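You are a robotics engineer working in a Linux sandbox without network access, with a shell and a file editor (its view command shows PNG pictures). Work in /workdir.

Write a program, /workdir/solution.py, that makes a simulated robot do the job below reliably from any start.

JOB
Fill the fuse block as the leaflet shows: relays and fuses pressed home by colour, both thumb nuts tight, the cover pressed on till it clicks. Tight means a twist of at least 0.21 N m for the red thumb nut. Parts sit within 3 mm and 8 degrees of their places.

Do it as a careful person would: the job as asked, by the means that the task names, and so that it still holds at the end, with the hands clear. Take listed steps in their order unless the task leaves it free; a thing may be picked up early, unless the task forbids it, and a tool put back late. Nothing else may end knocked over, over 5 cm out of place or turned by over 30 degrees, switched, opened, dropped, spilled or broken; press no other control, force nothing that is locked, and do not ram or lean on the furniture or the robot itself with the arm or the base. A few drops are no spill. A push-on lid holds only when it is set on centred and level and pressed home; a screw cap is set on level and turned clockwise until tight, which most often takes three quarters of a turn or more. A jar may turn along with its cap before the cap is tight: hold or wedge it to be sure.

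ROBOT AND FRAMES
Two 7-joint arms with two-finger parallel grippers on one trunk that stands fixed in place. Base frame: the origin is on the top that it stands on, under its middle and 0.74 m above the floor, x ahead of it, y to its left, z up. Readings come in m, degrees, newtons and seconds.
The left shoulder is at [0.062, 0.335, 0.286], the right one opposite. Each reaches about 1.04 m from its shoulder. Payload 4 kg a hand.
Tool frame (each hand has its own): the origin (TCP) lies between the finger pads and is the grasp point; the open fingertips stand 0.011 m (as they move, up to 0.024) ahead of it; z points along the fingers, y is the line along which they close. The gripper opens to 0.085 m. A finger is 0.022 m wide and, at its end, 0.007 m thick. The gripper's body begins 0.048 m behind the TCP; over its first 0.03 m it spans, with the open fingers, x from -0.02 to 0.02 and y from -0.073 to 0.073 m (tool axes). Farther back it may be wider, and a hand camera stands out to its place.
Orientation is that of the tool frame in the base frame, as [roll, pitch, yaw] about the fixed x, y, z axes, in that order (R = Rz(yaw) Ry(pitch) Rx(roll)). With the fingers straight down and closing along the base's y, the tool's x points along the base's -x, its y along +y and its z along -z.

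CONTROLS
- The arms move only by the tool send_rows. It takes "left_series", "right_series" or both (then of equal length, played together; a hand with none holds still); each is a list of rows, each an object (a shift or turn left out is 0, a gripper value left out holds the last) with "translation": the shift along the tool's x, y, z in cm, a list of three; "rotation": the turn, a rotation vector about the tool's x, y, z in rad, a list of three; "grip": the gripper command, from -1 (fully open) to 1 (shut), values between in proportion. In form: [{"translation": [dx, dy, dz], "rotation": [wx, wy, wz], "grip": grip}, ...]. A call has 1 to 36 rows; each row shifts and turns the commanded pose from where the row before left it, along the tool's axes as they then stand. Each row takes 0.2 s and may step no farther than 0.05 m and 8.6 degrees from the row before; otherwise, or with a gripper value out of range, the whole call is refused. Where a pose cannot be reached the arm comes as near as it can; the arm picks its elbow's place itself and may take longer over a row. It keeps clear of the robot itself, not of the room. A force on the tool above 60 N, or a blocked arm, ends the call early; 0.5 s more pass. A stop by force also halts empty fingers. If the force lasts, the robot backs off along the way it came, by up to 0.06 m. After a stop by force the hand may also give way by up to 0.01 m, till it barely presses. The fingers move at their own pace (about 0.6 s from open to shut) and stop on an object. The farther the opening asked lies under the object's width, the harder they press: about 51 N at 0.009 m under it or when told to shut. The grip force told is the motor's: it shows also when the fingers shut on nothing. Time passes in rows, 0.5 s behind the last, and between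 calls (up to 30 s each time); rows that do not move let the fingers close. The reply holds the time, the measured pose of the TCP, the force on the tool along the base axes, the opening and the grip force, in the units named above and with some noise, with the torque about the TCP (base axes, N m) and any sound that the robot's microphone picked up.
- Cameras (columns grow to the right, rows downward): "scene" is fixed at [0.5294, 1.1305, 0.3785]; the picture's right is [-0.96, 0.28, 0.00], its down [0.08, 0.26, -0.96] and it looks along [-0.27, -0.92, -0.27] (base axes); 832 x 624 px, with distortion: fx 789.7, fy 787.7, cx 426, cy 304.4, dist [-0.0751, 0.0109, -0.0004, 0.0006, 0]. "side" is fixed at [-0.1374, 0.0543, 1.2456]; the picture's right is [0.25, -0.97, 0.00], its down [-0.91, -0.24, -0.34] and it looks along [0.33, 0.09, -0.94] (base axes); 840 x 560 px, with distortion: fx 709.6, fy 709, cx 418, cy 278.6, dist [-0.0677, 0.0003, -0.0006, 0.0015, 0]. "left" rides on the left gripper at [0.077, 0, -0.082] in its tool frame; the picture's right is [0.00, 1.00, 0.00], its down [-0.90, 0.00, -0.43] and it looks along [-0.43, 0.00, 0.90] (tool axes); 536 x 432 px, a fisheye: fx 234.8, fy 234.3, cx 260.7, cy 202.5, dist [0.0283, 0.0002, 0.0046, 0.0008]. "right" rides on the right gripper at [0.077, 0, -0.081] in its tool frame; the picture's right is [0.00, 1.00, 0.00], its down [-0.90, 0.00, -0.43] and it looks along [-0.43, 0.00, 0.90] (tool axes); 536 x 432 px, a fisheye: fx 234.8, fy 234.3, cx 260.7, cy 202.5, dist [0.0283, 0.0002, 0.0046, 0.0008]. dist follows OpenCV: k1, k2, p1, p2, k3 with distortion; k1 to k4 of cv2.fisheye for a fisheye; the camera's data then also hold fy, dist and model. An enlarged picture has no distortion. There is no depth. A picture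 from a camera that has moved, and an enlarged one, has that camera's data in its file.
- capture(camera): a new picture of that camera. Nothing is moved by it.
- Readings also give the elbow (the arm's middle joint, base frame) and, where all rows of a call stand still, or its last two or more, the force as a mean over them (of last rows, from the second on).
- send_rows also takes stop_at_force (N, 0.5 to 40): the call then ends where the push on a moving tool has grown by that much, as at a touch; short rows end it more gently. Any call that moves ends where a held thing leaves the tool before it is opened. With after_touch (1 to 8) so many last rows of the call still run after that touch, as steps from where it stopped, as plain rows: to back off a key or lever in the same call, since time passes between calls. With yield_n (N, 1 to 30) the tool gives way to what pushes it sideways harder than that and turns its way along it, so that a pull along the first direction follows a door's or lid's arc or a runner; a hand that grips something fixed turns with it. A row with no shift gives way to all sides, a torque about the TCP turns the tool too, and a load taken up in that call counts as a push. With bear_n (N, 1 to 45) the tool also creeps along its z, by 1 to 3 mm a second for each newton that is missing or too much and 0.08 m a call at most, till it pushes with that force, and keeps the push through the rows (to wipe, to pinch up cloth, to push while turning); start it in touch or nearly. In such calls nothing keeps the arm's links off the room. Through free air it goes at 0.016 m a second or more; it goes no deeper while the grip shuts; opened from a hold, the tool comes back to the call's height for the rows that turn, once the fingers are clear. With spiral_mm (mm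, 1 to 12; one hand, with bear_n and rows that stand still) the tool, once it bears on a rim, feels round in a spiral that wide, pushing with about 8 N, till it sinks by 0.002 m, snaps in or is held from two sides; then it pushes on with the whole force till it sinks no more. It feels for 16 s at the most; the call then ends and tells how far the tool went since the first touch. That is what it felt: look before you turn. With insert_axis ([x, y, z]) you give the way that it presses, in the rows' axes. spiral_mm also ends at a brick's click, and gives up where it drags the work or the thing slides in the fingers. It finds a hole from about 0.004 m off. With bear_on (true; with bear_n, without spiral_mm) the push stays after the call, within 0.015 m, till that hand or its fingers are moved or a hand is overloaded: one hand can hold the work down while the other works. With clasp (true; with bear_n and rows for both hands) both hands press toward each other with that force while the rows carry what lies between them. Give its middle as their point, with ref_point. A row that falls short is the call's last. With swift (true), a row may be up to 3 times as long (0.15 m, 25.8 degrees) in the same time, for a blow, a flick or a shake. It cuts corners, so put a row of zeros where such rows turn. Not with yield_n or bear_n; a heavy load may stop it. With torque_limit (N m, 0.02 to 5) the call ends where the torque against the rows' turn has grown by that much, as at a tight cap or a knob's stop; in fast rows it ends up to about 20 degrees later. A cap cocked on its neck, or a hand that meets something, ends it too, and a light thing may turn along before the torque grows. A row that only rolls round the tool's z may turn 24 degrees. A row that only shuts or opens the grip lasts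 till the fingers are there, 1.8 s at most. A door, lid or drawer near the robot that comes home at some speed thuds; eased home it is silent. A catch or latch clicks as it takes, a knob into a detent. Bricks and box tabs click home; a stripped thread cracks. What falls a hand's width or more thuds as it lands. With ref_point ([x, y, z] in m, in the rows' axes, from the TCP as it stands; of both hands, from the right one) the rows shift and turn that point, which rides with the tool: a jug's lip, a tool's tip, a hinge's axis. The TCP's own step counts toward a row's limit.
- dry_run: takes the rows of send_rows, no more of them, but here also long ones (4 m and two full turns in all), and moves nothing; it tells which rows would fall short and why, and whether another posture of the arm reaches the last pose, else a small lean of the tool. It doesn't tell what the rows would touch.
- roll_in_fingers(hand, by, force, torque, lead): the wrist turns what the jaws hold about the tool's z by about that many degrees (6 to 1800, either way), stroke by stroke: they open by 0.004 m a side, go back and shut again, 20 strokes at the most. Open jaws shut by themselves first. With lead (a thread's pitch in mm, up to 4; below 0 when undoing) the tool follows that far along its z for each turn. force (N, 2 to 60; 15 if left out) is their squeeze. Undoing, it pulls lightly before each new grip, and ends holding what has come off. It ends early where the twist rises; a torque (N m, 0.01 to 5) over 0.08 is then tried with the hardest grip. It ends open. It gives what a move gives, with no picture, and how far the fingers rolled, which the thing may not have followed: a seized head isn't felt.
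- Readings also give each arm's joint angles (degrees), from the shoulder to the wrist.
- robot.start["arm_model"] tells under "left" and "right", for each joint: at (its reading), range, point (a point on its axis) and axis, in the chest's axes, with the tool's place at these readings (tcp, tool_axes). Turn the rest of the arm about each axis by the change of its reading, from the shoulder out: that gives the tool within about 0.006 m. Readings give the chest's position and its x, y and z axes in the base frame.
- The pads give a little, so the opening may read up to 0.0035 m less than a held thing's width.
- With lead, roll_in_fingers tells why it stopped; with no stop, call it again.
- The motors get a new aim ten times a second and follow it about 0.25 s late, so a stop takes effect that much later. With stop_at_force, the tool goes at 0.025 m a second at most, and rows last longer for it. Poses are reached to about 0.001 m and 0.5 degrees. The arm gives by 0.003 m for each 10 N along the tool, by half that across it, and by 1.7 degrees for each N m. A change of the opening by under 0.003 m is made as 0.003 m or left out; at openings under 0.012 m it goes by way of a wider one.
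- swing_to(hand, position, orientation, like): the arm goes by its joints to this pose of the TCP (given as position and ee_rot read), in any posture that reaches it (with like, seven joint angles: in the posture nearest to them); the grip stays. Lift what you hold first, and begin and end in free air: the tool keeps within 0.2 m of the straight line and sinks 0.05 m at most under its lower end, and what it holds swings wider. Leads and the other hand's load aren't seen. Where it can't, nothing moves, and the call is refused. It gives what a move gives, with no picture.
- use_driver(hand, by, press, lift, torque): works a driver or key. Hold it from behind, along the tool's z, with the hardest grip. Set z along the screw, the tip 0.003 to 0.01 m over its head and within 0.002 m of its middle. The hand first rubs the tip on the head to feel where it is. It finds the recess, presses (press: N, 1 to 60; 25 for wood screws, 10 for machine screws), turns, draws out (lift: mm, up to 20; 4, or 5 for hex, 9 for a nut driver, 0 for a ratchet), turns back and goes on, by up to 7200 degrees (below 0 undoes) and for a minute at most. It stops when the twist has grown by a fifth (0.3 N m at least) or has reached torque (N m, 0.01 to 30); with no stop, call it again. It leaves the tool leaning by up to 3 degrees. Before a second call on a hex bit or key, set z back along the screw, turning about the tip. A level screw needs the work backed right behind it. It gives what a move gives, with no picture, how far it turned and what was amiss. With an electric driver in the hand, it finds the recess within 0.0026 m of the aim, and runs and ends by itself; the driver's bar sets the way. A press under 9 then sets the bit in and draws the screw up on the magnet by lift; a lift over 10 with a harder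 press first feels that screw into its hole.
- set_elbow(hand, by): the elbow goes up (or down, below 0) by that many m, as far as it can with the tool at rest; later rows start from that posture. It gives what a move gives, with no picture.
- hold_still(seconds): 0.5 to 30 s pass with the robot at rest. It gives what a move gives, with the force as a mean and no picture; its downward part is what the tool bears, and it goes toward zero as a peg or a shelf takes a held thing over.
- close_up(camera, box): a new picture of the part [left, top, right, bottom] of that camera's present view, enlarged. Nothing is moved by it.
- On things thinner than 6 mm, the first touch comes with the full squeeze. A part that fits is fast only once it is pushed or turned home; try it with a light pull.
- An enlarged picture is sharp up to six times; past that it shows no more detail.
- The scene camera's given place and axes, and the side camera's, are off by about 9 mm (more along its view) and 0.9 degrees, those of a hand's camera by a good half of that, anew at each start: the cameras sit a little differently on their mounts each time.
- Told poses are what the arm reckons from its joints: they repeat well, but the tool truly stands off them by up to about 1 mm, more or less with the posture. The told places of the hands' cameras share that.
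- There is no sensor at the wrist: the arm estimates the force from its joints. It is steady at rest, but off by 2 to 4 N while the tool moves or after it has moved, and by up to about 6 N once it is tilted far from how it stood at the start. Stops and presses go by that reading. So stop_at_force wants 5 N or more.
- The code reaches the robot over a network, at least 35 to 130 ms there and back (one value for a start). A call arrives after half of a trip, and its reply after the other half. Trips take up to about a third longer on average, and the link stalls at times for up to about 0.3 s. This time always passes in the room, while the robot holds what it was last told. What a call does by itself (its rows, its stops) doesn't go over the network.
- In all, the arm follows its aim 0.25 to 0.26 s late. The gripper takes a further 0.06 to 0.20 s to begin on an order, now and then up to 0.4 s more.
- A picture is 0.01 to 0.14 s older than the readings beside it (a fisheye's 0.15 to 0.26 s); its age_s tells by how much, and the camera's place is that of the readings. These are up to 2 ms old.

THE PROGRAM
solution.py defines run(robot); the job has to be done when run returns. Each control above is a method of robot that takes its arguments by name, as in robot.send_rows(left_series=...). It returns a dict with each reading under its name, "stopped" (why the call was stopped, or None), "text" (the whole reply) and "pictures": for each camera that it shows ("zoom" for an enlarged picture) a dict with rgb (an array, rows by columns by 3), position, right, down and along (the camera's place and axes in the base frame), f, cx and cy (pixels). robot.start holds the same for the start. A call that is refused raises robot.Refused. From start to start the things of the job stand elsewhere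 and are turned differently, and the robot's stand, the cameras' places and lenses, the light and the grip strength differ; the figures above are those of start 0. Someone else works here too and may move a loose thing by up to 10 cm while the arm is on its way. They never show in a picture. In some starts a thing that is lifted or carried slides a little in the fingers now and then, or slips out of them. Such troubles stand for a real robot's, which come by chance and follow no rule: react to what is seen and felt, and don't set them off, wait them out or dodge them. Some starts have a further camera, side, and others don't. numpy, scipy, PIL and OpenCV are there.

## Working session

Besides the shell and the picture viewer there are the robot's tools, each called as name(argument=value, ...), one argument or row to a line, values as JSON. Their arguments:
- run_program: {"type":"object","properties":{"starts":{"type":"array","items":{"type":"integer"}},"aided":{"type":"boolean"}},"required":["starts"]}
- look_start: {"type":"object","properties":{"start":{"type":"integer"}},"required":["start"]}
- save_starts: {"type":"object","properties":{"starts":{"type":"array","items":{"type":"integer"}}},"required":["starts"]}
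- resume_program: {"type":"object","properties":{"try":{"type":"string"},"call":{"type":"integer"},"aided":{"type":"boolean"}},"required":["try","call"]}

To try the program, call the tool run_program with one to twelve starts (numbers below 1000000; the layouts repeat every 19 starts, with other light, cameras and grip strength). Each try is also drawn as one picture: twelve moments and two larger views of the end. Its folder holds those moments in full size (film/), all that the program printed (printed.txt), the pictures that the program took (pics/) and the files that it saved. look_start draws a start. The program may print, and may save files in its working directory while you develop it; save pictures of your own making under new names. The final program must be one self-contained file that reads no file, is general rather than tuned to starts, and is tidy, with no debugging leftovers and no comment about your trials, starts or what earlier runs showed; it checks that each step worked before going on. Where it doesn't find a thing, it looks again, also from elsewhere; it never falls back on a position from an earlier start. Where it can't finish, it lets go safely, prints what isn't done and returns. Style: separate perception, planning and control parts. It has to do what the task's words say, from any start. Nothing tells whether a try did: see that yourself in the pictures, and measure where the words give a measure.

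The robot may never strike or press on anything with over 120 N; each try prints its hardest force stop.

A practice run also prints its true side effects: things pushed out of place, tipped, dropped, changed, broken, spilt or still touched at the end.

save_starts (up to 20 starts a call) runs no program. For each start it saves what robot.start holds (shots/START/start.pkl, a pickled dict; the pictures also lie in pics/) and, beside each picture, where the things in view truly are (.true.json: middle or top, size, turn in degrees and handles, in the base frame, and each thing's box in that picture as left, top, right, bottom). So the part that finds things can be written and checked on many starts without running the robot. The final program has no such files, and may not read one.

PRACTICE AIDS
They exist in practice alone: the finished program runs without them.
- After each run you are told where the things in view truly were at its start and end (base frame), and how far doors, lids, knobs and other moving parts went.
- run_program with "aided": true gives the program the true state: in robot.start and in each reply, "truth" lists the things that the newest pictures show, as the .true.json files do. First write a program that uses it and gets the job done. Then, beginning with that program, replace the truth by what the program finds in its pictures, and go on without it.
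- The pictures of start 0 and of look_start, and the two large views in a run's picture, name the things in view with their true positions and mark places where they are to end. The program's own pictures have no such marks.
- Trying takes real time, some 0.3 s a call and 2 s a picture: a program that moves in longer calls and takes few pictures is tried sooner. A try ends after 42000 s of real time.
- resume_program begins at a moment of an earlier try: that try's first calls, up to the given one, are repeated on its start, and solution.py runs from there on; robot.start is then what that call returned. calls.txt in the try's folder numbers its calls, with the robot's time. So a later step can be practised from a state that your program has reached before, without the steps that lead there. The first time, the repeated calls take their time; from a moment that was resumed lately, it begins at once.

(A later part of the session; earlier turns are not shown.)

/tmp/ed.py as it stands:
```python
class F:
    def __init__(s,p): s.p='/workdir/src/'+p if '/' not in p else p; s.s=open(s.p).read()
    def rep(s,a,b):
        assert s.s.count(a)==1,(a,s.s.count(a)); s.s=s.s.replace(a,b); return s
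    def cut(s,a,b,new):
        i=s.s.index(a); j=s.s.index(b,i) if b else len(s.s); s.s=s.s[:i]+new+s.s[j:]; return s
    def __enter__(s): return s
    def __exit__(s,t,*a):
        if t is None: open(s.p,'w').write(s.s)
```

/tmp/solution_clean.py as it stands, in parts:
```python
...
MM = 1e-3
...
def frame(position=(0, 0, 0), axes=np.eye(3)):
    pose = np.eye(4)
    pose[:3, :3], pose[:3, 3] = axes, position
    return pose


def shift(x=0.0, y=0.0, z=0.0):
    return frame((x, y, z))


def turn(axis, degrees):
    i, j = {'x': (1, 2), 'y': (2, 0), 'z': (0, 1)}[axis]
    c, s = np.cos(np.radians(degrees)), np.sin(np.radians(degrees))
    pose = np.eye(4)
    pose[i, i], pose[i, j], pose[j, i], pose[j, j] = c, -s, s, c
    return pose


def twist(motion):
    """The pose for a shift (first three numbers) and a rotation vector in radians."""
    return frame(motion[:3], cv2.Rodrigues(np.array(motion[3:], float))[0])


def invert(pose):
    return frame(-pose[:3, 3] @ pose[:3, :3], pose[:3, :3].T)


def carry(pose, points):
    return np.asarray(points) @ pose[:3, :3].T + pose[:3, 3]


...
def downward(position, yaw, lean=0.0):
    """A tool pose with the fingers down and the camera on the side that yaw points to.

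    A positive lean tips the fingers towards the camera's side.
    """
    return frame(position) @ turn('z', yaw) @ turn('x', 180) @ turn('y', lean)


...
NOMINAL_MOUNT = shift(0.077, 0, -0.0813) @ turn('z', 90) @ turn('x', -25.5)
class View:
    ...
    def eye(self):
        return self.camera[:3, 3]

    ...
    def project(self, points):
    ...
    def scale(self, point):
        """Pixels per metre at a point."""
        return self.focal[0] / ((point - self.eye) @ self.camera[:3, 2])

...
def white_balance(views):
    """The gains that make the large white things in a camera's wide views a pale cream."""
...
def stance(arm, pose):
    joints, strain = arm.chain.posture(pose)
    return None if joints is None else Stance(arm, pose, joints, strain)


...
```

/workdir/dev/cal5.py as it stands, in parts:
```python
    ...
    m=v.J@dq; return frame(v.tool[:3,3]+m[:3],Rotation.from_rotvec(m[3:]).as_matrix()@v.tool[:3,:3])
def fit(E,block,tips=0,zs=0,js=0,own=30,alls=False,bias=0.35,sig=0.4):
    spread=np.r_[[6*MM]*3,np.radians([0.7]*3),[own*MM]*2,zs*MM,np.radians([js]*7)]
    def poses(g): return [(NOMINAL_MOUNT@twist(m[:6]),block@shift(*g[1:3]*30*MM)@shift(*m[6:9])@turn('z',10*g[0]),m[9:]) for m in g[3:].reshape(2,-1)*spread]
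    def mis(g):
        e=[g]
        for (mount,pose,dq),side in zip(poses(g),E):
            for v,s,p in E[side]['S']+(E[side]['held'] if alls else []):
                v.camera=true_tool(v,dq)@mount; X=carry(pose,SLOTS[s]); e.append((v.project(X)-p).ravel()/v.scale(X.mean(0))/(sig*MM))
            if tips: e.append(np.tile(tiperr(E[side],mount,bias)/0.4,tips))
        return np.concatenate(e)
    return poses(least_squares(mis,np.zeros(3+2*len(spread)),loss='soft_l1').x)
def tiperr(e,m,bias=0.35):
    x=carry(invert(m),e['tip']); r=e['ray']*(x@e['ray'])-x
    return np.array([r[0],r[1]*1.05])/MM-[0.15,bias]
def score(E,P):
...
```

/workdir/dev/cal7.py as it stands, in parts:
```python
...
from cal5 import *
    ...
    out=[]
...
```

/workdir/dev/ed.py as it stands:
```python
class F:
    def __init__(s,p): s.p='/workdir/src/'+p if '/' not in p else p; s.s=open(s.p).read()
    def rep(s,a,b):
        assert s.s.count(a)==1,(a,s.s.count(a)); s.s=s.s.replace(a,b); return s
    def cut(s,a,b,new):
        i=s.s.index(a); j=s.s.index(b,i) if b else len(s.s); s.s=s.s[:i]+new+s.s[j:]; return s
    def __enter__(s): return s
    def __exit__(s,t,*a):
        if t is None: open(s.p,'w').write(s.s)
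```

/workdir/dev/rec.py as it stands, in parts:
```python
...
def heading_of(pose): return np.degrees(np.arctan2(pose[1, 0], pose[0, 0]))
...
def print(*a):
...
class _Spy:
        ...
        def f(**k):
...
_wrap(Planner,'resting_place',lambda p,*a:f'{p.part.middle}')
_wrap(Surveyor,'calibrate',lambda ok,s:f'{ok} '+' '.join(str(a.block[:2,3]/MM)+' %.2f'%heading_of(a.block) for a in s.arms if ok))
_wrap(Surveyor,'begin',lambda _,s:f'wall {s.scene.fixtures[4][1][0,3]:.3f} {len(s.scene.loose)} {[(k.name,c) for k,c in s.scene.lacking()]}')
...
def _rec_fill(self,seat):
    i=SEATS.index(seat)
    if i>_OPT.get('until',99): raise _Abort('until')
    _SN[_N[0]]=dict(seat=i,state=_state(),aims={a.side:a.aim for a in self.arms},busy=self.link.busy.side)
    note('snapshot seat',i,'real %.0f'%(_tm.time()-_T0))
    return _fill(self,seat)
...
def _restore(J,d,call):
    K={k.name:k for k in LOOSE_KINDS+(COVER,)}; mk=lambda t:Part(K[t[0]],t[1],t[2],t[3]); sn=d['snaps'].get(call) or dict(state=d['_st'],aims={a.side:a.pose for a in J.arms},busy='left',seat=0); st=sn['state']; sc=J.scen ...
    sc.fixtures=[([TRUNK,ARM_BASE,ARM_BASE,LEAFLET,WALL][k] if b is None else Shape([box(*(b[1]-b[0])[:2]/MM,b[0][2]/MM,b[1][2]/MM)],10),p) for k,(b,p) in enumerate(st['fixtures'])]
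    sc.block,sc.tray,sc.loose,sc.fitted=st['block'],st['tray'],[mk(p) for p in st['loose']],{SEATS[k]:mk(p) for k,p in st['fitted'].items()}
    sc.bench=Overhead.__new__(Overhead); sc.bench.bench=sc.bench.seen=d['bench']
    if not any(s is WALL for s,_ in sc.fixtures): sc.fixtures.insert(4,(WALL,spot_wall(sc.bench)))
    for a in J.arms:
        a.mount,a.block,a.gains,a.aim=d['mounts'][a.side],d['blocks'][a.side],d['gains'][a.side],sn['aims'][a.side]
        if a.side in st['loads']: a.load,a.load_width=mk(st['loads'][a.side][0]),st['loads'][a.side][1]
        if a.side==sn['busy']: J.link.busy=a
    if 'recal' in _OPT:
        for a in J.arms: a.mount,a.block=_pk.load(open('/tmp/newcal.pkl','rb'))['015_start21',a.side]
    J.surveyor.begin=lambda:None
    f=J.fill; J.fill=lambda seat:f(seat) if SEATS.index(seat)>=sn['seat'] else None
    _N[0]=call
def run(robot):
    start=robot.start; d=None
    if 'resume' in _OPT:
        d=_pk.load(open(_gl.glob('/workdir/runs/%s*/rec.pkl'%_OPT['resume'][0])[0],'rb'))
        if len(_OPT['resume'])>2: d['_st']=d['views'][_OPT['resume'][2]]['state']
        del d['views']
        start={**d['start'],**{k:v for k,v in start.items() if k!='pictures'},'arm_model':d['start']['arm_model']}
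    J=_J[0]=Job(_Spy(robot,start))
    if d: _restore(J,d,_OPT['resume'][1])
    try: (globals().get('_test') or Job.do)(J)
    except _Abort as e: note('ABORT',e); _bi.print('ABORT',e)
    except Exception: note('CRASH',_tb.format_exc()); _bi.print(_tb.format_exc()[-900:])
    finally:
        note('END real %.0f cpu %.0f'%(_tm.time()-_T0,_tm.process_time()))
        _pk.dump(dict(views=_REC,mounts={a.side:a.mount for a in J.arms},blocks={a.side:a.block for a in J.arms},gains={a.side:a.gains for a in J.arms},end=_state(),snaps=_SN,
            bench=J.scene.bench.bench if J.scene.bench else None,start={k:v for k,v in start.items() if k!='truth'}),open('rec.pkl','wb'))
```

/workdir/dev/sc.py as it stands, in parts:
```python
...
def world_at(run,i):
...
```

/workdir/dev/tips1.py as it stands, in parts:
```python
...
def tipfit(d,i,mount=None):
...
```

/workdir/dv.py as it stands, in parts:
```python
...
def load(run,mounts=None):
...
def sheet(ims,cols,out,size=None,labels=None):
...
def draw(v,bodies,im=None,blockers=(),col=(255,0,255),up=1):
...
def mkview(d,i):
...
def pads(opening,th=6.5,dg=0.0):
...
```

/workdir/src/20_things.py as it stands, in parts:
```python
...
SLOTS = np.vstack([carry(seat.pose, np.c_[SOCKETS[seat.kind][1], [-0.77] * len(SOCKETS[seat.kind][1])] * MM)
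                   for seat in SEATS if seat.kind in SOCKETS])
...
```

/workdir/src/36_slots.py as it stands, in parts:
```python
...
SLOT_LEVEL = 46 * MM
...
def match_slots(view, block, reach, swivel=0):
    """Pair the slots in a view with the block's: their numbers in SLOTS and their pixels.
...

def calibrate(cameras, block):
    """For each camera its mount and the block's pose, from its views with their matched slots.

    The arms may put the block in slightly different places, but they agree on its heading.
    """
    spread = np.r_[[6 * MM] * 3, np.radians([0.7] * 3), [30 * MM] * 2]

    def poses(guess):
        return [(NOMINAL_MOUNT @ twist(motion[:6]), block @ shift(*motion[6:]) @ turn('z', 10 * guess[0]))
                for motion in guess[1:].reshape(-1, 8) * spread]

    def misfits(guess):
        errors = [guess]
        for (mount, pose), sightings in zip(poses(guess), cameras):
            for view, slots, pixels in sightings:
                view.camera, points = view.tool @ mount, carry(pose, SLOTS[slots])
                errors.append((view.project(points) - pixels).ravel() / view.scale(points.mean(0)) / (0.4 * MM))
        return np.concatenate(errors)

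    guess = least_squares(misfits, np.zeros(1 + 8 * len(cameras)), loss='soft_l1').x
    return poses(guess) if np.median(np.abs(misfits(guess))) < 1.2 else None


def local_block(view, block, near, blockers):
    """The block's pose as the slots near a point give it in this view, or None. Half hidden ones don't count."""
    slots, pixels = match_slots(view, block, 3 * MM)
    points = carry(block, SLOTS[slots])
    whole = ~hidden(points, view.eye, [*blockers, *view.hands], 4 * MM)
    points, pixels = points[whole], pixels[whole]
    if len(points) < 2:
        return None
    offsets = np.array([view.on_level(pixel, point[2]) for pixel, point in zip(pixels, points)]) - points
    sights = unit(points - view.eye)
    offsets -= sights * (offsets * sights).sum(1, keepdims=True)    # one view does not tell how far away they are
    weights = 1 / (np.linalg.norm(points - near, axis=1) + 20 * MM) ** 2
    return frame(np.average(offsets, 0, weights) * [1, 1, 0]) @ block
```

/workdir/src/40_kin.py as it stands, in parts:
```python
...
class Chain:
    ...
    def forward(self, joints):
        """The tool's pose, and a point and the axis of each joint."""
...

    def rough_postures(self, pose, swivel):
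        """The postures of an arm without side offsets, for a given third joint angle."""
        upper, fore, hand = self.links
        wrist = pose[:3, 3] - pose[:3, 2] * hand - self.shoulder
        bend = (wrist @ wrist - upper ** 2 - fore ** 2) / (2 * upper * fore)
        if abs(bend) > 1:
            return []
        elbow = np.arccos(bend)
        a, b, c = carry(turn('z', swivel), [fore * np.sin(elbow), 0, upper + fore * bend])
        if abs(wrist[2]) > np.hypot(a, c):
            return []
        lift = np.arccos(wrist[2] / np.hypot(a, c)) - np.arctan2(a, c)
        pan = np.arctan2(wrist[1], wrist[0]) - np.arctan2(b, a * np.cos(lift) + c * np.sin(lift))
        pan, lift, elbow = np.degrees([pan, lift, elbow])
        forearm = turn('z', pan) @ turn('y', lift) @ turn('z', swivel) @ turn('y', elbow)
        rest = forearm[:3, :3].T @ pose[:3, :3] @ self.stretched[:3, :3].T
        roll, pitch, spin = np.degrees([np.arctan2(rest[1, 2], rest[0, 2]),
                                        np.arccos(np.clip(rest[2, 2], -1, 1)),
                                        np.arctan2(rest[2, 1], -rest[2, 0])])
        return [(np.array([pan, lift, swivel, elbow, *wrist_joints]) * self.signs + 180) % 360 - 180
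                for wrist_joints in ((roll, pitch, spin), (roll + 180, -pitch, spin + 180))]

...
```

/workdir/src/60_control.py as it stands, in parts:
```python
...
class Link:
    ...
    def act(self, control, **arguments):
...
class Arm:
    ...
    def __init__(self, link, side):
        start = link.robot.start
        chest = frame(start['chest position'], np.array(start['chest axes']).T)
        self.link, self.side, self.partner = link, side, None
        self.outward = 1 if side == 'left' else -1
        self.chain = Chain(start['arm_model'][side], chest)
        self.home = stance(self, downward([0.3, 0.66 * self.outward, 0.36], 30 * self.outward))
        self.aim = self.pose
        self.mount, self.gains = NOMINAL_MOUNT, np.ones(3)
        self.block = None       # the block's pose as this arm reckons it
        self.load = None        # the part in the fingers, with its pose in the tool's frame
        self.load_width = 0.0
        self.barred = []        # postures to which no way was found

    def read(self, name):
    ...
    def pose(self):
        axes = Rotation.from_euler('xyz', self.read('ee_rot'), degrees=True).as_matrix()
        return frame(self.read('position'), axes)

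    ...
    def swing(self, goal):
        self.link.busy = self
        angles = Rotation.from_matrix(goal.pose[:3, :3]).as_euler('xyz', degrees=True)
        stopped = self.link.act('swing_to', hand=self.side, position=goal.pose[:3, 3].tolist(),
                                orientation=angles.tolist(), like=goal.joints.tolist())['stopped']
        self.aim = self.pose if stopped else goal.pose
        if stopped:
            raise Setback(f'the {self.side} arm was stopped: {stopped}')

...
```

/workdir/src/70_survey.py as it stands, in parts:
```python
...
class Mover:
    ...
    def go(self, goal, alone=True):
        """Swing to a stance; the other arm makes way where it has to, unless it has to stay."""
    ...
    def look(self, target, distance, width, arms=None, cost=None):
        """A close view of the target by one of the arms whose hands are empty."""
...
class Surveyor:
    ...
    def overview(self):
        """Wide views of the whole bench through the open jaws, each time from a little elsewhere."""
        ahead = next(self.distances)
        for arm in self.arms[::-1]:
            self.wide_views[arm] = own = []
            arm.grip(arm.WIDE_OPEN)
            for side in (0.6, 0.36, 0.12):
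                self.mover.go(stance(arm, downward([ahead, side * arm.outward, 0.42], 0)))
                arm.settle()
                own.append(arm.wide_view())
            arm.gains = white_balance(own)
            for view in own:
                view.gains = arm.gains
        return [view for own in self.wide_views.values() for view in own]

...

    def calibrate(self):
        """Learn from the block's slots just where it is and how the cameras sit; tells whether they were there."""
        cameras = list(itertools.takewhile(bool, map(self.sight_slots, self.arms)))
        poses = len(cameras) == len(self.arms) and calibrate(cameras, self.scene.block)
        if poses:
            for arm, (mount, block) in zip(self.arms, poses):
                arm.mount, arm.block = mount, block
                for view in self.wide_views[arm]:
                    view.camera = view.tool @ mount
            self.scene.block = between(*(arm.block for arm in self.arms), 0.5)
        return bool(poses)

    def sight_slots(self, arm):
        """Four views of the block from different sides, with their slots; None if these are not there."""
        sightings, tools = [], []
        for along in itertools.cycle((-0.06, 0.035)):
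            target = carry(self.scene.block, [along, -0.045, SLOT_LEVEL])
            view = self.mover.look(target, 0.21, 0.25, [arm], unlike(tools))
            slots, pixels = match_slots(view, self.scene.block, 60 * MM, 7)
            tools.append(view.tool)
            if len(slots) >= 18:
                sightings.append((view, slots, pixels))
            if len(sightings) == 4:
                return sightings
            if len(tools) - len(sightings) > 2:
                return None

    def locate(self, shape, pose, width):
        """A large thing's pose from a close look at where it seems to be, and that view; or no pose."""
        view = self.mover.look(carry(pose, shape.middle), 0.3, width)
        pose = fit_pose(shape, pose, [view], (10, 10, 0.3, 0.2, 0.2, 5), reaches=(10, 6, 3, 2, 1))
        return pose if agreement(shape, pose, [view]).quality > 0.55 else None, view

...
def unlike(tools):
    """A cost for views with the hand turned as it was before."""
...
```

```bash
cd /workdir && sed -i 's/def tiperr(e,m,bias=0.35):/def tiperr(e,m,bias=(0.15,0.35)):/; s/-\[0.15,bias\]/-np.array(bias)/; s/bias=0.35,sig/bias=(0.15,0.35),sig/' dev/cal5.py && ./py dev/cal7.py "[dict(tips=30,js=0.02,own=0.0,bias=b) for b in ((0,0),(0,0.35))]+[dict(js=0.02,own=0.0)]"; cat src/10_frames.py src/42_route.py; grep -n "\.block" src/*.py | grep -v "scene.block\|self.block" 
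```

```text
{'tips': 30, 'js': 0.02, 'own': 0.0, 'bias': (0, 0)} 
   block [0.29 0.49 0.8 ] [0.27 0.59] far abs [0.36 0.55 1.15] l-r [0.32 0.59 0.77] scatter [0.4  0.51] 212: [0.39 0.12 0.34]
{'tips': 30, 'js': 0.02, 'own': 0.0, 'bias': (0, 0.35)} 
   block [0.29 0.45 0.85] [0.39 0.65] far abs [0.36 0.49 1.08] l-r [0.38 0.66 0.83] scatter [0.4  0.54] 212: [0.32 0.27 0.41]
{'js': 0.02, 'own': 0.0} 
   block [0.28 0.44 0.75] [0.34 0.76] far abs [0.38 0.61 1.09] l-r [0.46 0.88 1.11] scatter [0.42 0.52] 212: [0.45 0.16 0.41]
# ======================================================================================
# Frames
# ======================================================================================

def frame(position=(0, 0, 0), axes=np.eye(3)):
    pose = np.eye(4)
    pose[:3, :3], pose[:3, 3] = axes, position
    return pose


def shift(x=0.0, y=0.0, z=0.0):
    return frame((x, y, z))


def turn(axis, degrees):
    i, j = {'x': (1, 2), 'y': (2, 0), 'z': (0, 1)}[axis]
    c, s = np.cos(np.radians(degrees)), np.sin(np.radians(degrees))
    pose = np.eye(4)
    pose[i, i], pose[i, j], pose[j, i], pose[j, j] = c, -s, s, c
    return pose


def twist(motion):
    """The pose for a shift (first three numbers) and a rotation vector in radians."""
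    return frame(motion[:3], cv2.Rodrigues(np.array(motion[3:], float))[0])


def invert(pose):
    return frame(-pose[:3, 3] @ pose[:3, :3], pose[:3, :3].T)


def carry(pose, points):
    return np.asarray(points) @ pose[:3, :3].T + pose[:3, 3]


def rotation_of(pose):
    return Rotation.from_matrix(pose[:3, :3]).as_rotvec()


def gap_between(a, b):
    """Distance and angle between two poses."""
    step = invert(a) @ b
    return np.linalg.norm(step[:3, 3]), np.degrees(np.linalg.norm(rotation_of(step)))


def between(a, b, share):
    step = invert(a) @ b
    return a @ twist(np.r_[step[:3, 3], rotation_of(step)] * share)


def straight(a, b, stride=0.04, swivel=8.0):
    """Poses on the straight way from a to b, the last being b."""
    distance, angle = gap_between(a, b)
    count = int(max(1, np.ceil(distance / stride), np.ceil(angle / swivel)))
    return [between(a, b, (i + 1) / count) for i in range(count)]


def unit(vectors):
    return vectors / np.maximum(np.linalg.norm(vectors, axis=-1, keepdims=True), 1e-12)


def downward(position, yaw, lean=0.0):
    """A tool pose with the fingers down and the camera on the side that yaw points to.

    A positive lean tips the fingers towards the camera's side.
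    """
    return frame(position) @ turn('z', yaw) @ turn('x', 180) @ turn('y', lean)
# ======================================================================================
# Planning: room to move, routes and places to look from
# ======================================================================================

def room(moving, bodies, enough=0.03):
    """The least distance from some bodies to others, but no more than enough."""
    least = enough
    for pair in itertools.product(moving, bodies):
        (first, first_pose), (second, second_pose) = pair
        apart = np.linalg.norm(carry(first_pose, first.middle) - carry(second_pose, second.middle))
        if apart > first.radius + second.radius + least:
            continue
        for (shape, pose), (other, other_pose) in (pair, pair[::-1]):
            points = carry(invert(other_pose) @ pose, shape.skeleton)
            near = np.all((points > other.bounds[0] - least) & (points < other.bounds[1] + least), 1)
            if near.any():
                least = min(least, other.distances(points[near]).min())
    return least


def lowest(bodies):
    return min(carry(pose, shape.corners)[:, 2].min() for shape, pose in bodies)


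def tipped(heading, lean):
    """The turn that tips fingers which point down towards a heading."""
    return turn('z', heading) @ turn('y', -lean) @ turn('z', -heading)


@dataclass
class Stance:
    """A tool pose with the posture that one arm takes for it."""
    arm: 'Arm'
    pose: np.ndarray
    joints: np.ndarray
    strain: float

    @property
    def travel(self):
        return np.abs(self.joints - self.arm.joints).max()


def stance(arm, pose):
    joints, strain = arm.chain.posture(pose)
    return None if joints is None else Stance(arm, pose, joints, strain)


def arms_apart(first, first_joints, second, second_joints):
    """The least distance between the middle lines of two arms, up to their wrists."""
    a, b = first.chain.spine(first_joints), second.chain.spine(second_joints)
    return np.linalg.norm(a[:, None] - b, axis=2).min()


class Router:
    """Finds ways for one arm between the things, and places from which it sees them."""
    MARGIN = 22 * MM

    def __init__(self, scene):
        self.scene = scene

    def room_at(self, arm, pose, joints, heed_partner=True):
        bodies, partner = self.scene.bodies(), arm.partner
        least = lowest(arm.bodies(pose))
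        if heed_partner:
            bodies = bodies + partner.bodies(partner.pose)
            least = min(least, arms_apart(arm, joints, partner, partner.joints) - 0.1)
        return min(least, room(arm.bodies(pose), bodies))

    def routes(self, goal, detours):
        """The free ones among the first so many ways to a goal, as lists of stances to swing through."""
        arm = goal.arm
        ends = Stance(arm, arm.pose, arm.joints, 0), goal
        rooms = [self.room_at(arm, end.pose, end.joints) for end in ends]

        def is_free(joints):
            pose = arm.chain.forward(joints)[0]
            margins = [least - 0.3 * abs(least) + 0.05 * gap_between(pose, end.pose)[0] for least, end in zip(rooms, ends)]
            return self.room_at(arm, pose, joints) >= min(self.MARGIN, *margins)

        for detour in itertools.islice(self.detours(*ends), detours if rooms[1] > 2 * MM else 0):
            pieces = list(itertools.pairwise([ends[0], *detour, goal]))
            if all(detour) and all(is_free(joints) for a, b in pieces for joints in steps(a.joints, b.joints, 3)):
                yield [leg for a, b in pieces for leg in self.legs(a, b)]

    @staticmethod
    def detours(start, goal):
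        """Lists of stances to go by, from none to far-fetched ones; None stands for one out of reach."""
        arm, chance = goal.arm, np.random.default_rng(0)

        def raised(pose, height):
            return stance(arm, shift(z=max(height - pose[2, 3], 0.03)) @ pose)

        yield []
        for height in (0.22, 0.34):
            yield [raised(between(start.pose, goal.pose, 0.5), height)]
            yield [raised(start.pose, height)]
            yield [raised(goal.pose, height)]
            yield [raised(start.pose, height), raised(goal.pose, height)]
        while True:
            spot = chance.uniform([0.25, -0.1, 0.2], [0.55, 0.6, 0.5]) * [1, arm.outward, 1]
            aside = stance(arm, downward(spot, chance.uniform(-120, 120)))
            yield [aside]
            yield [stance(arm, backed(start.pose, 0.08)), aside, stance(arm, backed(goal.pose, 0.08))]

    @staticmethod
    def legs(start, end):
        """Split a swing until the tool stays near the straight line in each piece."""
        chain = end.arm.chain
        joints = (start.joints + end.joints) / 2
        middle = Stance(end.arm, chain.forward(joints)[0], joints, 0)
        ends = np.array([start.pose[:3, 3], end.pose[:3, 3]])
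        if np.linalg.norm(middle.pose[:3, 3] - ends.mean(0)) < 0.12 and middle.pose[2, 3] > ends[:, 2].min() - 0.03:
            return [end]
        return Router.legs(start, middle) + Router.legs(middle, end)

    def viewpoints(self, arms, target, distance, cost=None):
        """Stances from which a camera sees the target from that far, the handiest first."""
        options = []
        for arm, yaw, lean, slant in itertools.product(arms, range(0, 360, 30), (0, 18, -18, 36), (20, 0)):
            away = target - arm.chain.shoulder
            pose = tipped(np.degrees(np.arctan2(away[1], away[0])), lean) @ downward((0, 0, 0), yaw)
            sight = (pose @ turn('y', -slant))[:3, 2]
            pose[:3, 3] = target - distance * sight - carry(pose, NOMINAL_MOUNT[:3, 3])
            option = stance(arm, pose)
            if option and option.strain < 9:
                total = option.strain + option.travel / 40 + 8 * (1 + sight[2]) + (cost(pose, sight) if cost else 0)
                options.append((total, len(options), option))
        for _, _, option in sorted(options):
            eye = carry(option.pose, NOMINAL_MOUNT[:3, 3])
            if (lowest(option.arm.bodies(option.pose)) > 0.09
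                    and self.room_at(option.arm, option.pose, option.joints, False) >= self.MARGIN
                    and not hidden(target[None] + 0.02 * UP, eye, self.scene.fixtures).any()):
                yield option


def steps(start, end, stride):
    """Evenly spaced postures after start, up to end."""
    return np.linspace(start, end, int(np.abs(end - start).max() // stride) + 2)[1:]
src/70_survey.py:110:                arm.mount, arm.block = mount, block
src/74_fitting.py:52:            self.mover.go(stance(arm, tool_for(arm, arm.block @ pose, HOVER)))
src/74_fitting.py:54:            self.planner.tried.append(tool_for(arm, arm.block @ pose, 0))
src/74_fitting.py:61:        goal = arm.block @ pose
src/74_fitting.py:65:        block = local_block(view, arm.block, goal[:3, 3], in_front)
src/74_fitting.py:66:        note('line_up', seat.label, arm.side, 'lean %.0f' % np.degrees(np.arccos(min(1, -arm.pose[2, 2]))), 'block', None if block is None else ((block - arm.block)[:3, 3] / MM).round(1))
src/74_fitting.py:67:        return first_of(block, arm.block) @ pose if unmoved else None
src/74_fitting.py:126:        arm, goal = pick.arm, pick.arm.block @ seat.pose
```

```bash
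cd /workdir && ./py - <<'E'
import sys; sys.path.insert(0,'dev')
from cal1 import *
from tips1 import tipfit
ims=[];lab=[]
for run,side in(('038_start122','right'),('048_start165','left'),('051_start183','right')):
    d=pickle.load(open(f'runs/{run}/rec.pkl','rb'))
    I=[i for i,r in enumerate(d['views']) if r['side']==side and side not in r['state']['loads'] and ('look_at' in r['tag'] or 'take_up' in r['tag'])][:14]
    R=[(i,tipfit(d,i)) for i in I]; R=[(i,r) for i,r in R if r]
    print(run,[(round(d['views'][i]['opening']*1000),round(r[1],2),round(r[2][0],1)) for i,r in R])
    R.sort(key=lambda x:x[1][2][0])
    for i,r in (R[0],R[-1]):
        v=mkview(d,i); v.hands=[]; im=draw(v,[(pads(d['views'][i]['opening']),v.tool)],up=1.2); ims.append(im[-260:]); lab.append(f'{i} {r[2].round(1)}')
sheet(ims,2,'/tmp/v.png',labels=lab)
E
```

```text
038_start122 [(37, np.float64(0.7), np.float64(-0.7)), (37, np.float64(0.68), np.float64(-0.7)), (37, np.float64(0.69), np.float64(-0.7)), (37, np.float64(0.71), np.float64(-0.8)), (17, np.float64(0.59), np.float64(0.4)), (14, np.float64(0.76), np.float64(-0.0)), (14, np.float64(0.88), np.float64(-0.3)), (18, np.float64(0.63), np.float64(0.3)), (14, np.float64(0.88), np.float64(-0.3)), (17, np.float64(0.61), np.float64(0.3)), (14, np.float64(0.88), np.float64(-0.3))]
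048_start165 [(36, np.float64(0.76), np.float64(0.9)), (34, np.float64(0.85), np.float64(0.5)), (17, np.float64(0.59), np.float64(-0.3)), (14, np.float64(0.69), np.float64(0.2)), (18, np.float64(0.62), np.float64(-0.2)), (14, np.float64(0.85), np.float64(0.3)), (18, np.float64(0.62), np.float64(-0.3)), (14, np.float64(0.86), np.float64(0.3)), (26, np.float64(0.64), np.float64(0.9)), (26, np.float64(0.6), np.float64(0.2)), (26, np.float64(0.61), np.float64(0.1)), (26, np.float64(0.67), np.float64(0.9)), (26, np.float64(0.61), np.float64(0.7))]
051_start183 [(24, np.float64(0.51), np.float64(-0.5)), (23, np.float64(0.75), np.float64(-0.2)), (36, np.float64(0.63), np.float64(-1.2)), (17, np.float64(0.54), np.float64(0.1)), (14, np.float64(0.72), np.float64(-0.3)), (18, np.float64(0.56), np.float64(-0.0)), (14, np.float64(0.83), np.float64(-0.6)), (17, np.float64(0.54), np.float64(-0.0)), (14, np.float64(0.82), np.float64(-0.5)), (17, np.float64(0.53), np.float64(-0.1)), (14, np.float64(0.83), np.float64(-0.5)), (26, np.float64(0.57), np.float64(-0.3)), (11, np.float64(0.71), np.float64(-0.7)), (27, np.float64(0.61), np.float64(-1.3))]
```

View /tmp/v.png

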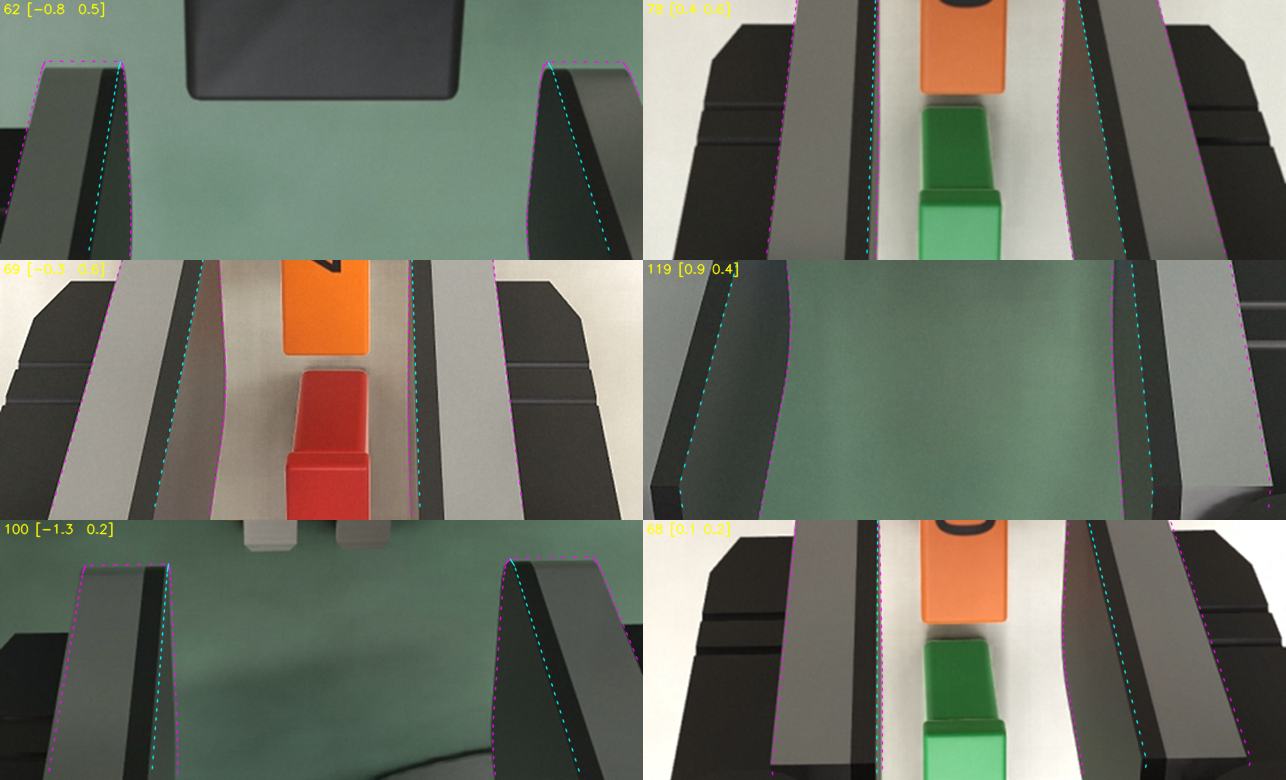

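```bash
cd /workdir && ./py - <<'E'
import sys; sys.path.insert(0,'dev')
from cal5 import *
for k in (dict(),dict(js=0.02,own=0),dict(js=0.04,own=0),dict(js=0.04,own=0,sig=0.8),dict(js=0.1,own=0)):
    A=np.array([[tiperr(E[s],p[0],(0,0)) for s,p in zip(E,fit(E,block,**k))] for f,E,block in store])
    B=np.abs(A[:-1].reshape(-1,2)); print(k,'side',np.percentile(B[:,0],[50,90,100]),'up',np.percentile(B[:,1],[50,90,100]),A[:-1].mean((0,1)),'212',A[-1].ravel())
E
```

```text
{} side [0.27 0.55 1.34] up [0.37 0.68 1.66] [0.15 0.39] 212 [-0.78  0.14 -1.38  2.44]
{'js': 0.02, 'own': 0} side [0.25 0.52 1.24] up [0.39 0.64 1.06] [0.14 0.4 ] 212 [-0.54  0.2  -0.14  0.57]
{'js': 0.04, 'own': 0} side [0.25 0.5  1.24] up [0.39 0.67 1.1 ] [0.14 0.4 ] 212 [-0.53  0.23 -0.12  0.52]
{'js': 0.04, 'own': 0, 'sig': 0.8} side [0.25 0.51 1.26] up [0.4  0.66 1.08] [0.14 0.4 ] 212 [-0.57  0.2  -0.18  0.68]
{'js': 0.1, 'own': 0} side [0.24 0.5  1.22] up [0.39 0.68 1.71] [0.14 0.37] 212 [-0.49  0.22 -0.1   0.55]
```

```bash
cd /workdir && ./py - <<'E'
from ed import F
with F('40_kin.py') as f:
    f.rep('''    def rough_postures(self, pose, swivel):''','''    def misreckoning(self, joints, offsets):
        """How the tool stands off its told pose for some offsets of the joints' readings, as a motion in the base frame."""
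        return self.forward(joints + offsets)[0] @ invert(self.forward(joints)[0])

    def rough_postures(self, pose, swivel):''')
with F('36_slots.py') as f:
    f.cut('def calibrate(cameras, block):','def local_block(','''def calibrate(chains, sightings, block):
    """The block's pose, and for each arm its camera's mount and its joints' offsets; None if the views disagree.

    sightings: for each arm some views, each with its posture and its matched slots.
    """
    spread = np.r_[[6 * MM] * 3, np.radians([0.7] * 3), [0.025] * 7]

    def unknowns(guess):
        settings = [(NOMINAL_MOUNT @ twist(own[:6]), own[6:]) for own in guess[3:].reshape(len(chains), -1) * spread]
        return block @ shift(*30 * MM * guess[:2]) @ turn('z', 10 * guess[2]), settings

    def misfits(guess):
        errors, (pose, settings) = [guess], unknowns(guess)
        for chain, own, (mount, offsets) in zip(chains, sightings, settings):
            for view, joints, slots, pixels in own:
                view.camera, points = chain.misreckoning(joints, offsets) @ view.tool @ mount, carry(pose, SLOTS[slots])
                errors.append((view.project(points) - pixels).ravel() / view.scale(points.mean(0)) / (0.4 * MM))
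        return np.concatenate(errors)

    guess = least_squares(misfits, np.zeros(3 + len(spread) * len(chains)), loss='soft_l1').x
    return unknowns(guess) if np.median(np.abs(misfits(guess))) < 1.2 else None


''')
with F('60_control.py') as f:
    f.rep('''        self.aim = self.pose
        self.mount, self.gains = NOMINAL_MOUNT, np.ones(3)
        self.block = None       # the block's pose as this arm reckons it
''','''        self.mount, self.gains, self.offsets = NOMINAL_MOUNT, np.ones(3), np.zeros(7)
        self.correction = np.eye(4)     # from the told pose to the true one, in the posture of the last swing
        self.aim = self.pose
''')
    f.rep('''        self.load = None        # the part''','''        self.load = None                # the part''')
    f.rep('''        self.barred = []        # postures''','''        self.barred = []                # postures''')
    f.rep("return frame(self.read('position'), axes)","return self.correction @ frame(self.read('position'), axes)")
    f.rep('''        angles = Rotation.from_matrix(goal.pose[:3, :3]).as_euler('xyz', degrees=True)
        stopped = self.link.act('swing_to', hand=self.side, position=goal.pose[:3, 3].tolist(),
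                                orientation=angles.tolist(), like=goal.joints.tolist())['stopped']
''','''        correction = self.chain.misreckoning(goal.joints, self.offsets) if goal.travel else self.correction
        told = invert(correction) @ goal.pose
        angles = Rotation.from_matrix(told[:3, :3]).as_euler('xyz', degrees=True)
        stopped = self.link.act('swing_to', hand=self.side, position=told[:3, 3].tolist(),
                                orientation=angles.tolist(), like=goal.joints.tolist())['stopped']
        self.correction = correction
''')
with F('70_survey.py') as f:
    f.cut('    def calibrate(self):','    def locate(','''    def calibrate(self):
        """Learn from the block's slots just where it is and what errors arms and cameras have; tells whether it could."""
        sightings = list(itertools.takewhile(bool, map(self.sight_slots, self.arms)))
        found = len(sightings) == len(self.arms) and calibrate([arm.chain for arm in self.arms], sightings, self.scene.block)
        if found:
            self.scene.block, settings = found
            for arm, (mount, offsets) in zip(self.arms, settings):
                arm.mount, arm.offsets = mount, offsets
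                for view in self.wide_views[arm]:
                    view.camera = view.tool @ mount
        return bool(found)

    def sight_slots(self, arm):
        """Four views of the block from different sides, with their postures and slots; None if these are not there."""
        sightings, tools, arm.offsets = [], [], np.zeros(7)
        for along in itertools.cycle((-0.06, 0.035)):
            target = carry(self.scene.block, [along, -0.045, SLOT_LEVEL])
            view = self.mover.look(target, 0.21, 0.25, [arm], unlike(tools))
            slots, pixels = match_slots(view, self.scene.block, 60 * MM, 7)
            tools.append(view.tool)
            if len(slots) >= 18:
                sightings.append((view, arm.joints, slots, pixels))
            if len(sightings) == 4:
                return sightings
            if len(tools) - len(sightings) > 2:
                return None

''')
E
sed -i 's/pick\.arm\.block/self.scene.block/; s/arm\.block/self.scene.block/g' src/74_fitting.py && grep -n "scene.block" src/74_fitting.py; grep -n "WALL" -A3 src/20_things.py; ./py - <<'E'
from dv import *
ims=[cv2.imread(f'shots/{s}/pics/000_scene.png' if glob.glob(f'shots/{s}/pics/000_scene.png') else glob.glob(f'shots/{s}/pics/*scene.png')[0])[...,::-1] for s in range(19)]
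sheet(ims,5,'/tmp/v.png',size=380)
E
```

```text
52:            self.mover.go(stance(arm, tool_for(arm, self.scene.block @ pose, HOVER)))
54:            self.planner.tried.append(tool_for(arm, self.scene.block @ pose, 0))
61:        goal = self.scene.block @ pose
65:        block = local_block(view, self.scene.block, goal[:3, 3], in_front)
66:        note('line_up', seat.label, arm.side, 'lean %.0f' % np.degrees(np.arccos(min(1, -arm.pose[2, 2]))), 'block', None if block is None else ((block - self.scene.block)[:3, 3] / MM).round(1))
67:        return first_of(block, self.scene.block) @ pose if unmoved else None
126:        arm, goal = pick.arm, self.scene.block @ seat.pose
240:WALL = Shape([box(100, 2400, 0, 1000, x=50)], 200)     # it begins at its frame's origin
241-
242-
243-@dataclass(eq=False)
```

View /tmp/v.png

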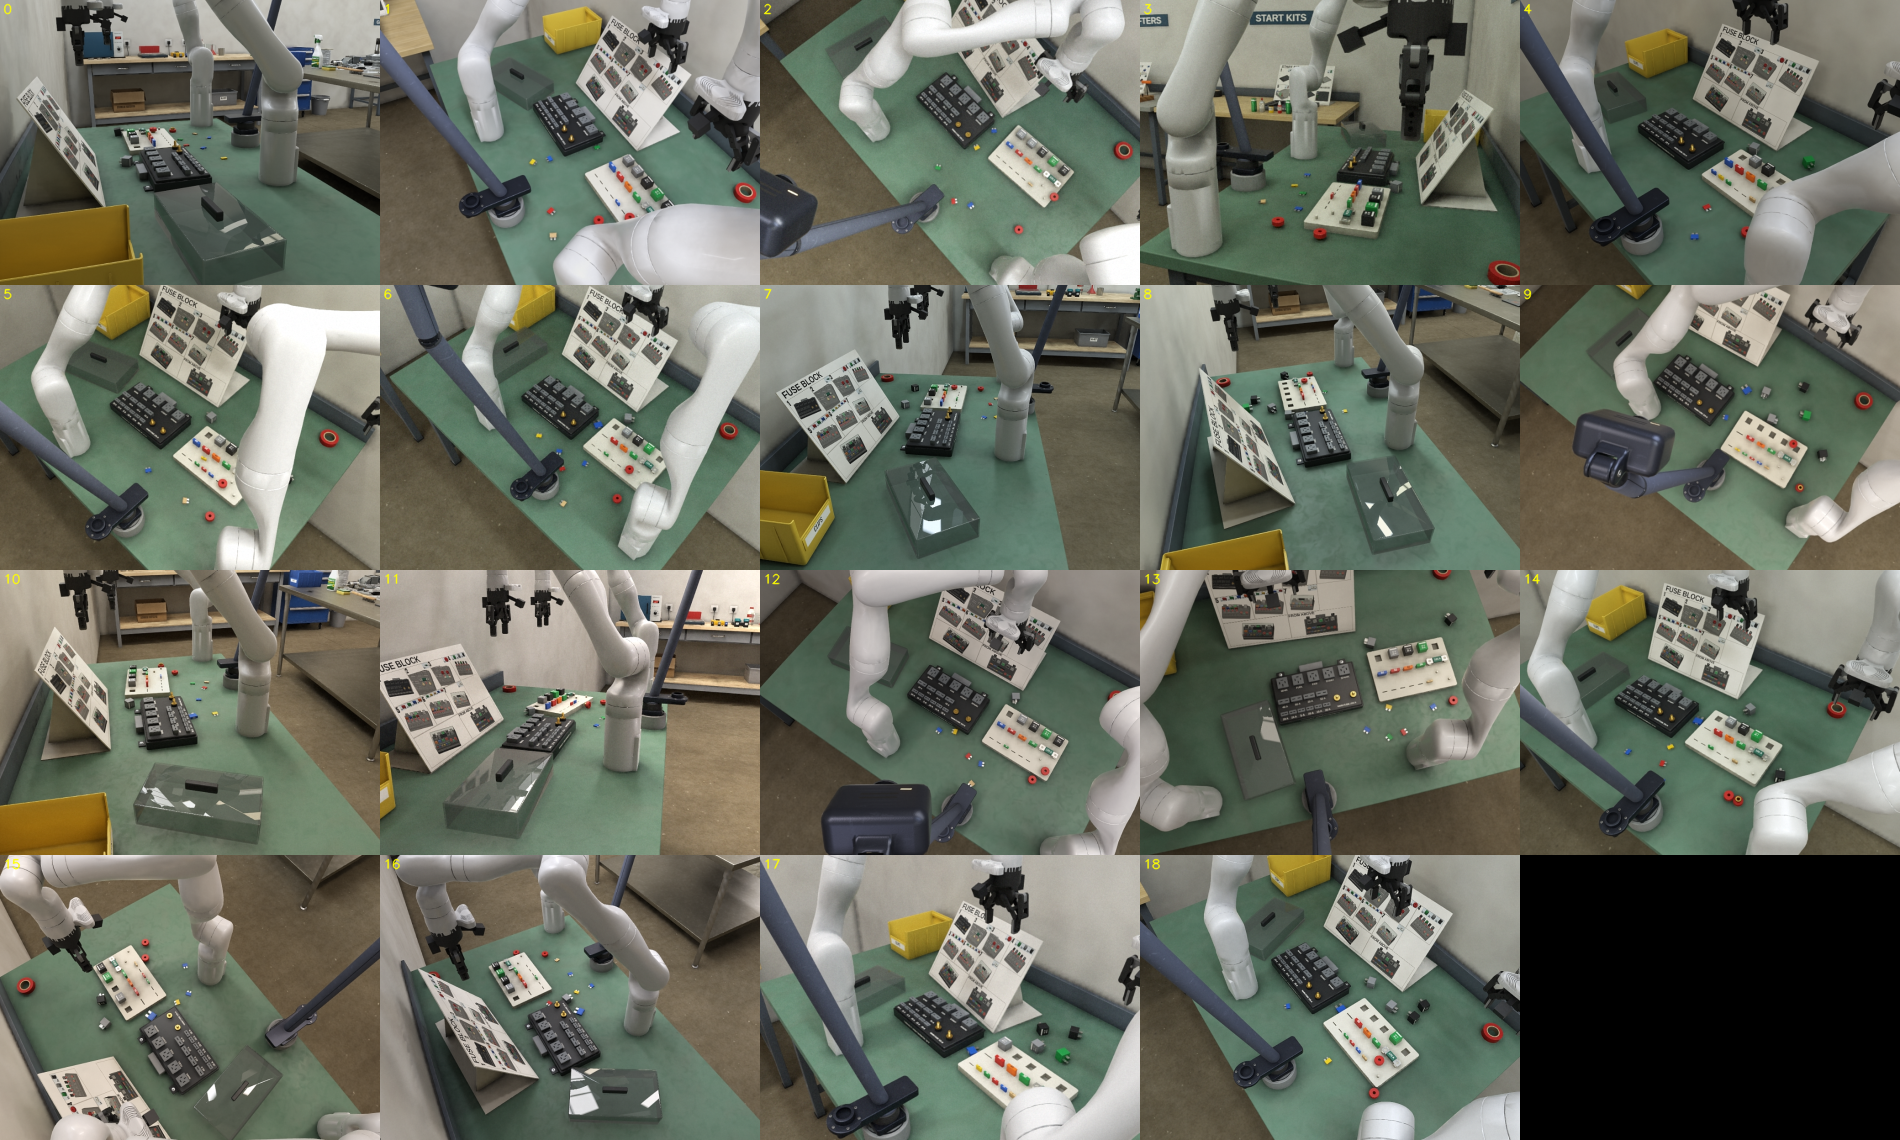

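```bash
cd /workdir && ./py - <<'E'
from ed import F
with F('70_survey.py') as f:
    f.rep('''        """Wide views of the whole bench through the open jaws, each time from a little elsewhere."""''','''        """Wide views of the whole bench, each time from a little elsewhere. Each arm's last one takes in the wall."""''')
    f.rep('''            for side in (0.6, 0.36, 0.12):
                self.mover.go(stance(arm, downward([ahead, side * arm.outward, 0.42], 0)))
''','''            for side, lean in ((0.6, 0), (0.36, 0), (0.12, 0), (0.3, 20)):
                self.mover.go(stance(arm, downward([ahead, side * arm.outward, 0.42], 0, lean)))
''')
    f.rep("white_balance(own)","white_balance(own[:-1])")
import re
s=open('dev/rec.py').read()
s=s.replace("""+' '.join(str(a.block[:2,3]/MM)+' %.2f'%heading_of(a.block) for a in s.arms if ok))""","""+str(s.scene.block[:2,3]/MM)+' '.join(str(a.offsets.round(2)) for a in s.arms if ok))""")
s=s.replace("a.mount,a.block,a.gains,a.aim=d['mounts'][a.side],d['blocks'][a.side],d['gains'][a.side],sn['aims'][a.side]",
 "a.mount,a.gains,a.offsets=d['mounts'][a.side],d['gains'][a.side],d.get('offsets',{}).get(a.side,np.zeros(7))\n        a.correction=sn['corr'][a.side] if 'corr' in sn else a.chain.misreckoning(a.joints,a.offsets); a.aim=sn['aims'][a.side] if 'corr' in sn else a.pose")
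s=s.replace("aims={a.side:a.aim for a in self.arms},","aims={a.side:a.aim for a in self.arms},corr={a.side:a.correction for a in self.arms},")
s=s.replace("blocks={a.side:a.block for a in J.arms},","blocks={a.side:J.scene.block for a in J.arms},offsets={a.side:a.offsets for a in J.arms},")
s=re.sub(r"    if 'recal' in _OPT:\n.*\n","",s)
open('dev/rec.py','w').write(s)
E
cat dev/sc.py; python build.py && ./py - <<'E'
import sys; sys.path.insert(0,'dev')
from dv import *
from sc import *
L,R,scene,d=world_at('054',0)
for a in (L,R):
    for x in (0.3,0.35,0.42):
        s=stance(a,downward([x,0.3*a.outward,0.42],0,20)); print(s.joints,s.strain)
E
python build.py dev/rec.py until=-1
```

```text
"""offline scene from a recorded run"""
from dev.emul import *
def world_at(run,i):
    d=pickle.load(open(sorted(glob.glob(f'runs/{run}*/rec.pkl'))[-1],'rb'))
    class R: Refused=RuntimeError; start=d['start']
    link=Link(R); L=Arm(link,'left'); Rr=Arm(link,'right'); L.partner,Rr.partner=Rr,L
    sc=mkscene(d,i); sc.bench=Overhead.__new__(Overhead); sc.bench.bench=sc.bench.seen=d['bench']
    r=d['views'][i]
    for a in (L,Rr):
        a.mount,a.block=d['mounts'][a.side],d['blocks'][a.side]
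        if a.side==r['side']: put(a,r['joints'],r['opening'])
        else: put(a,stance(a,r['partner'][1]).joints,r['partner'][0])
        if a.side in r['state']['loads']: a.load,a.load_width=mkpart(r['state']['loads'][a.side][0]),r['state']['loads'][a.side][1]
    return L,Rr,sc,d
2781 lines
[ 12.6  -24.44   0.26 106.75   4.38  78.14 -12.47] 0.02168153486165721
[  9.22 -17.55   0.23 103.18   3.24  74.61  -9.27] 0.019379719087373355
[ 6.65 -7.96  0.17 96.42  2.34 71.66 -6.79] 0.014280863864614095
[ 12.64 -24.48   0.26 106.79   4.41  78.16 -12.57] 0.021722837547281534
[  9.24 -17.6    0.24 103.23   3.26  74.62  -9.34] 0.019853716236078834
[ 6.66 -8.02  0.19 96.49  2.36 71.66 -6.84] 0.015510757101965098
2781 lines
```

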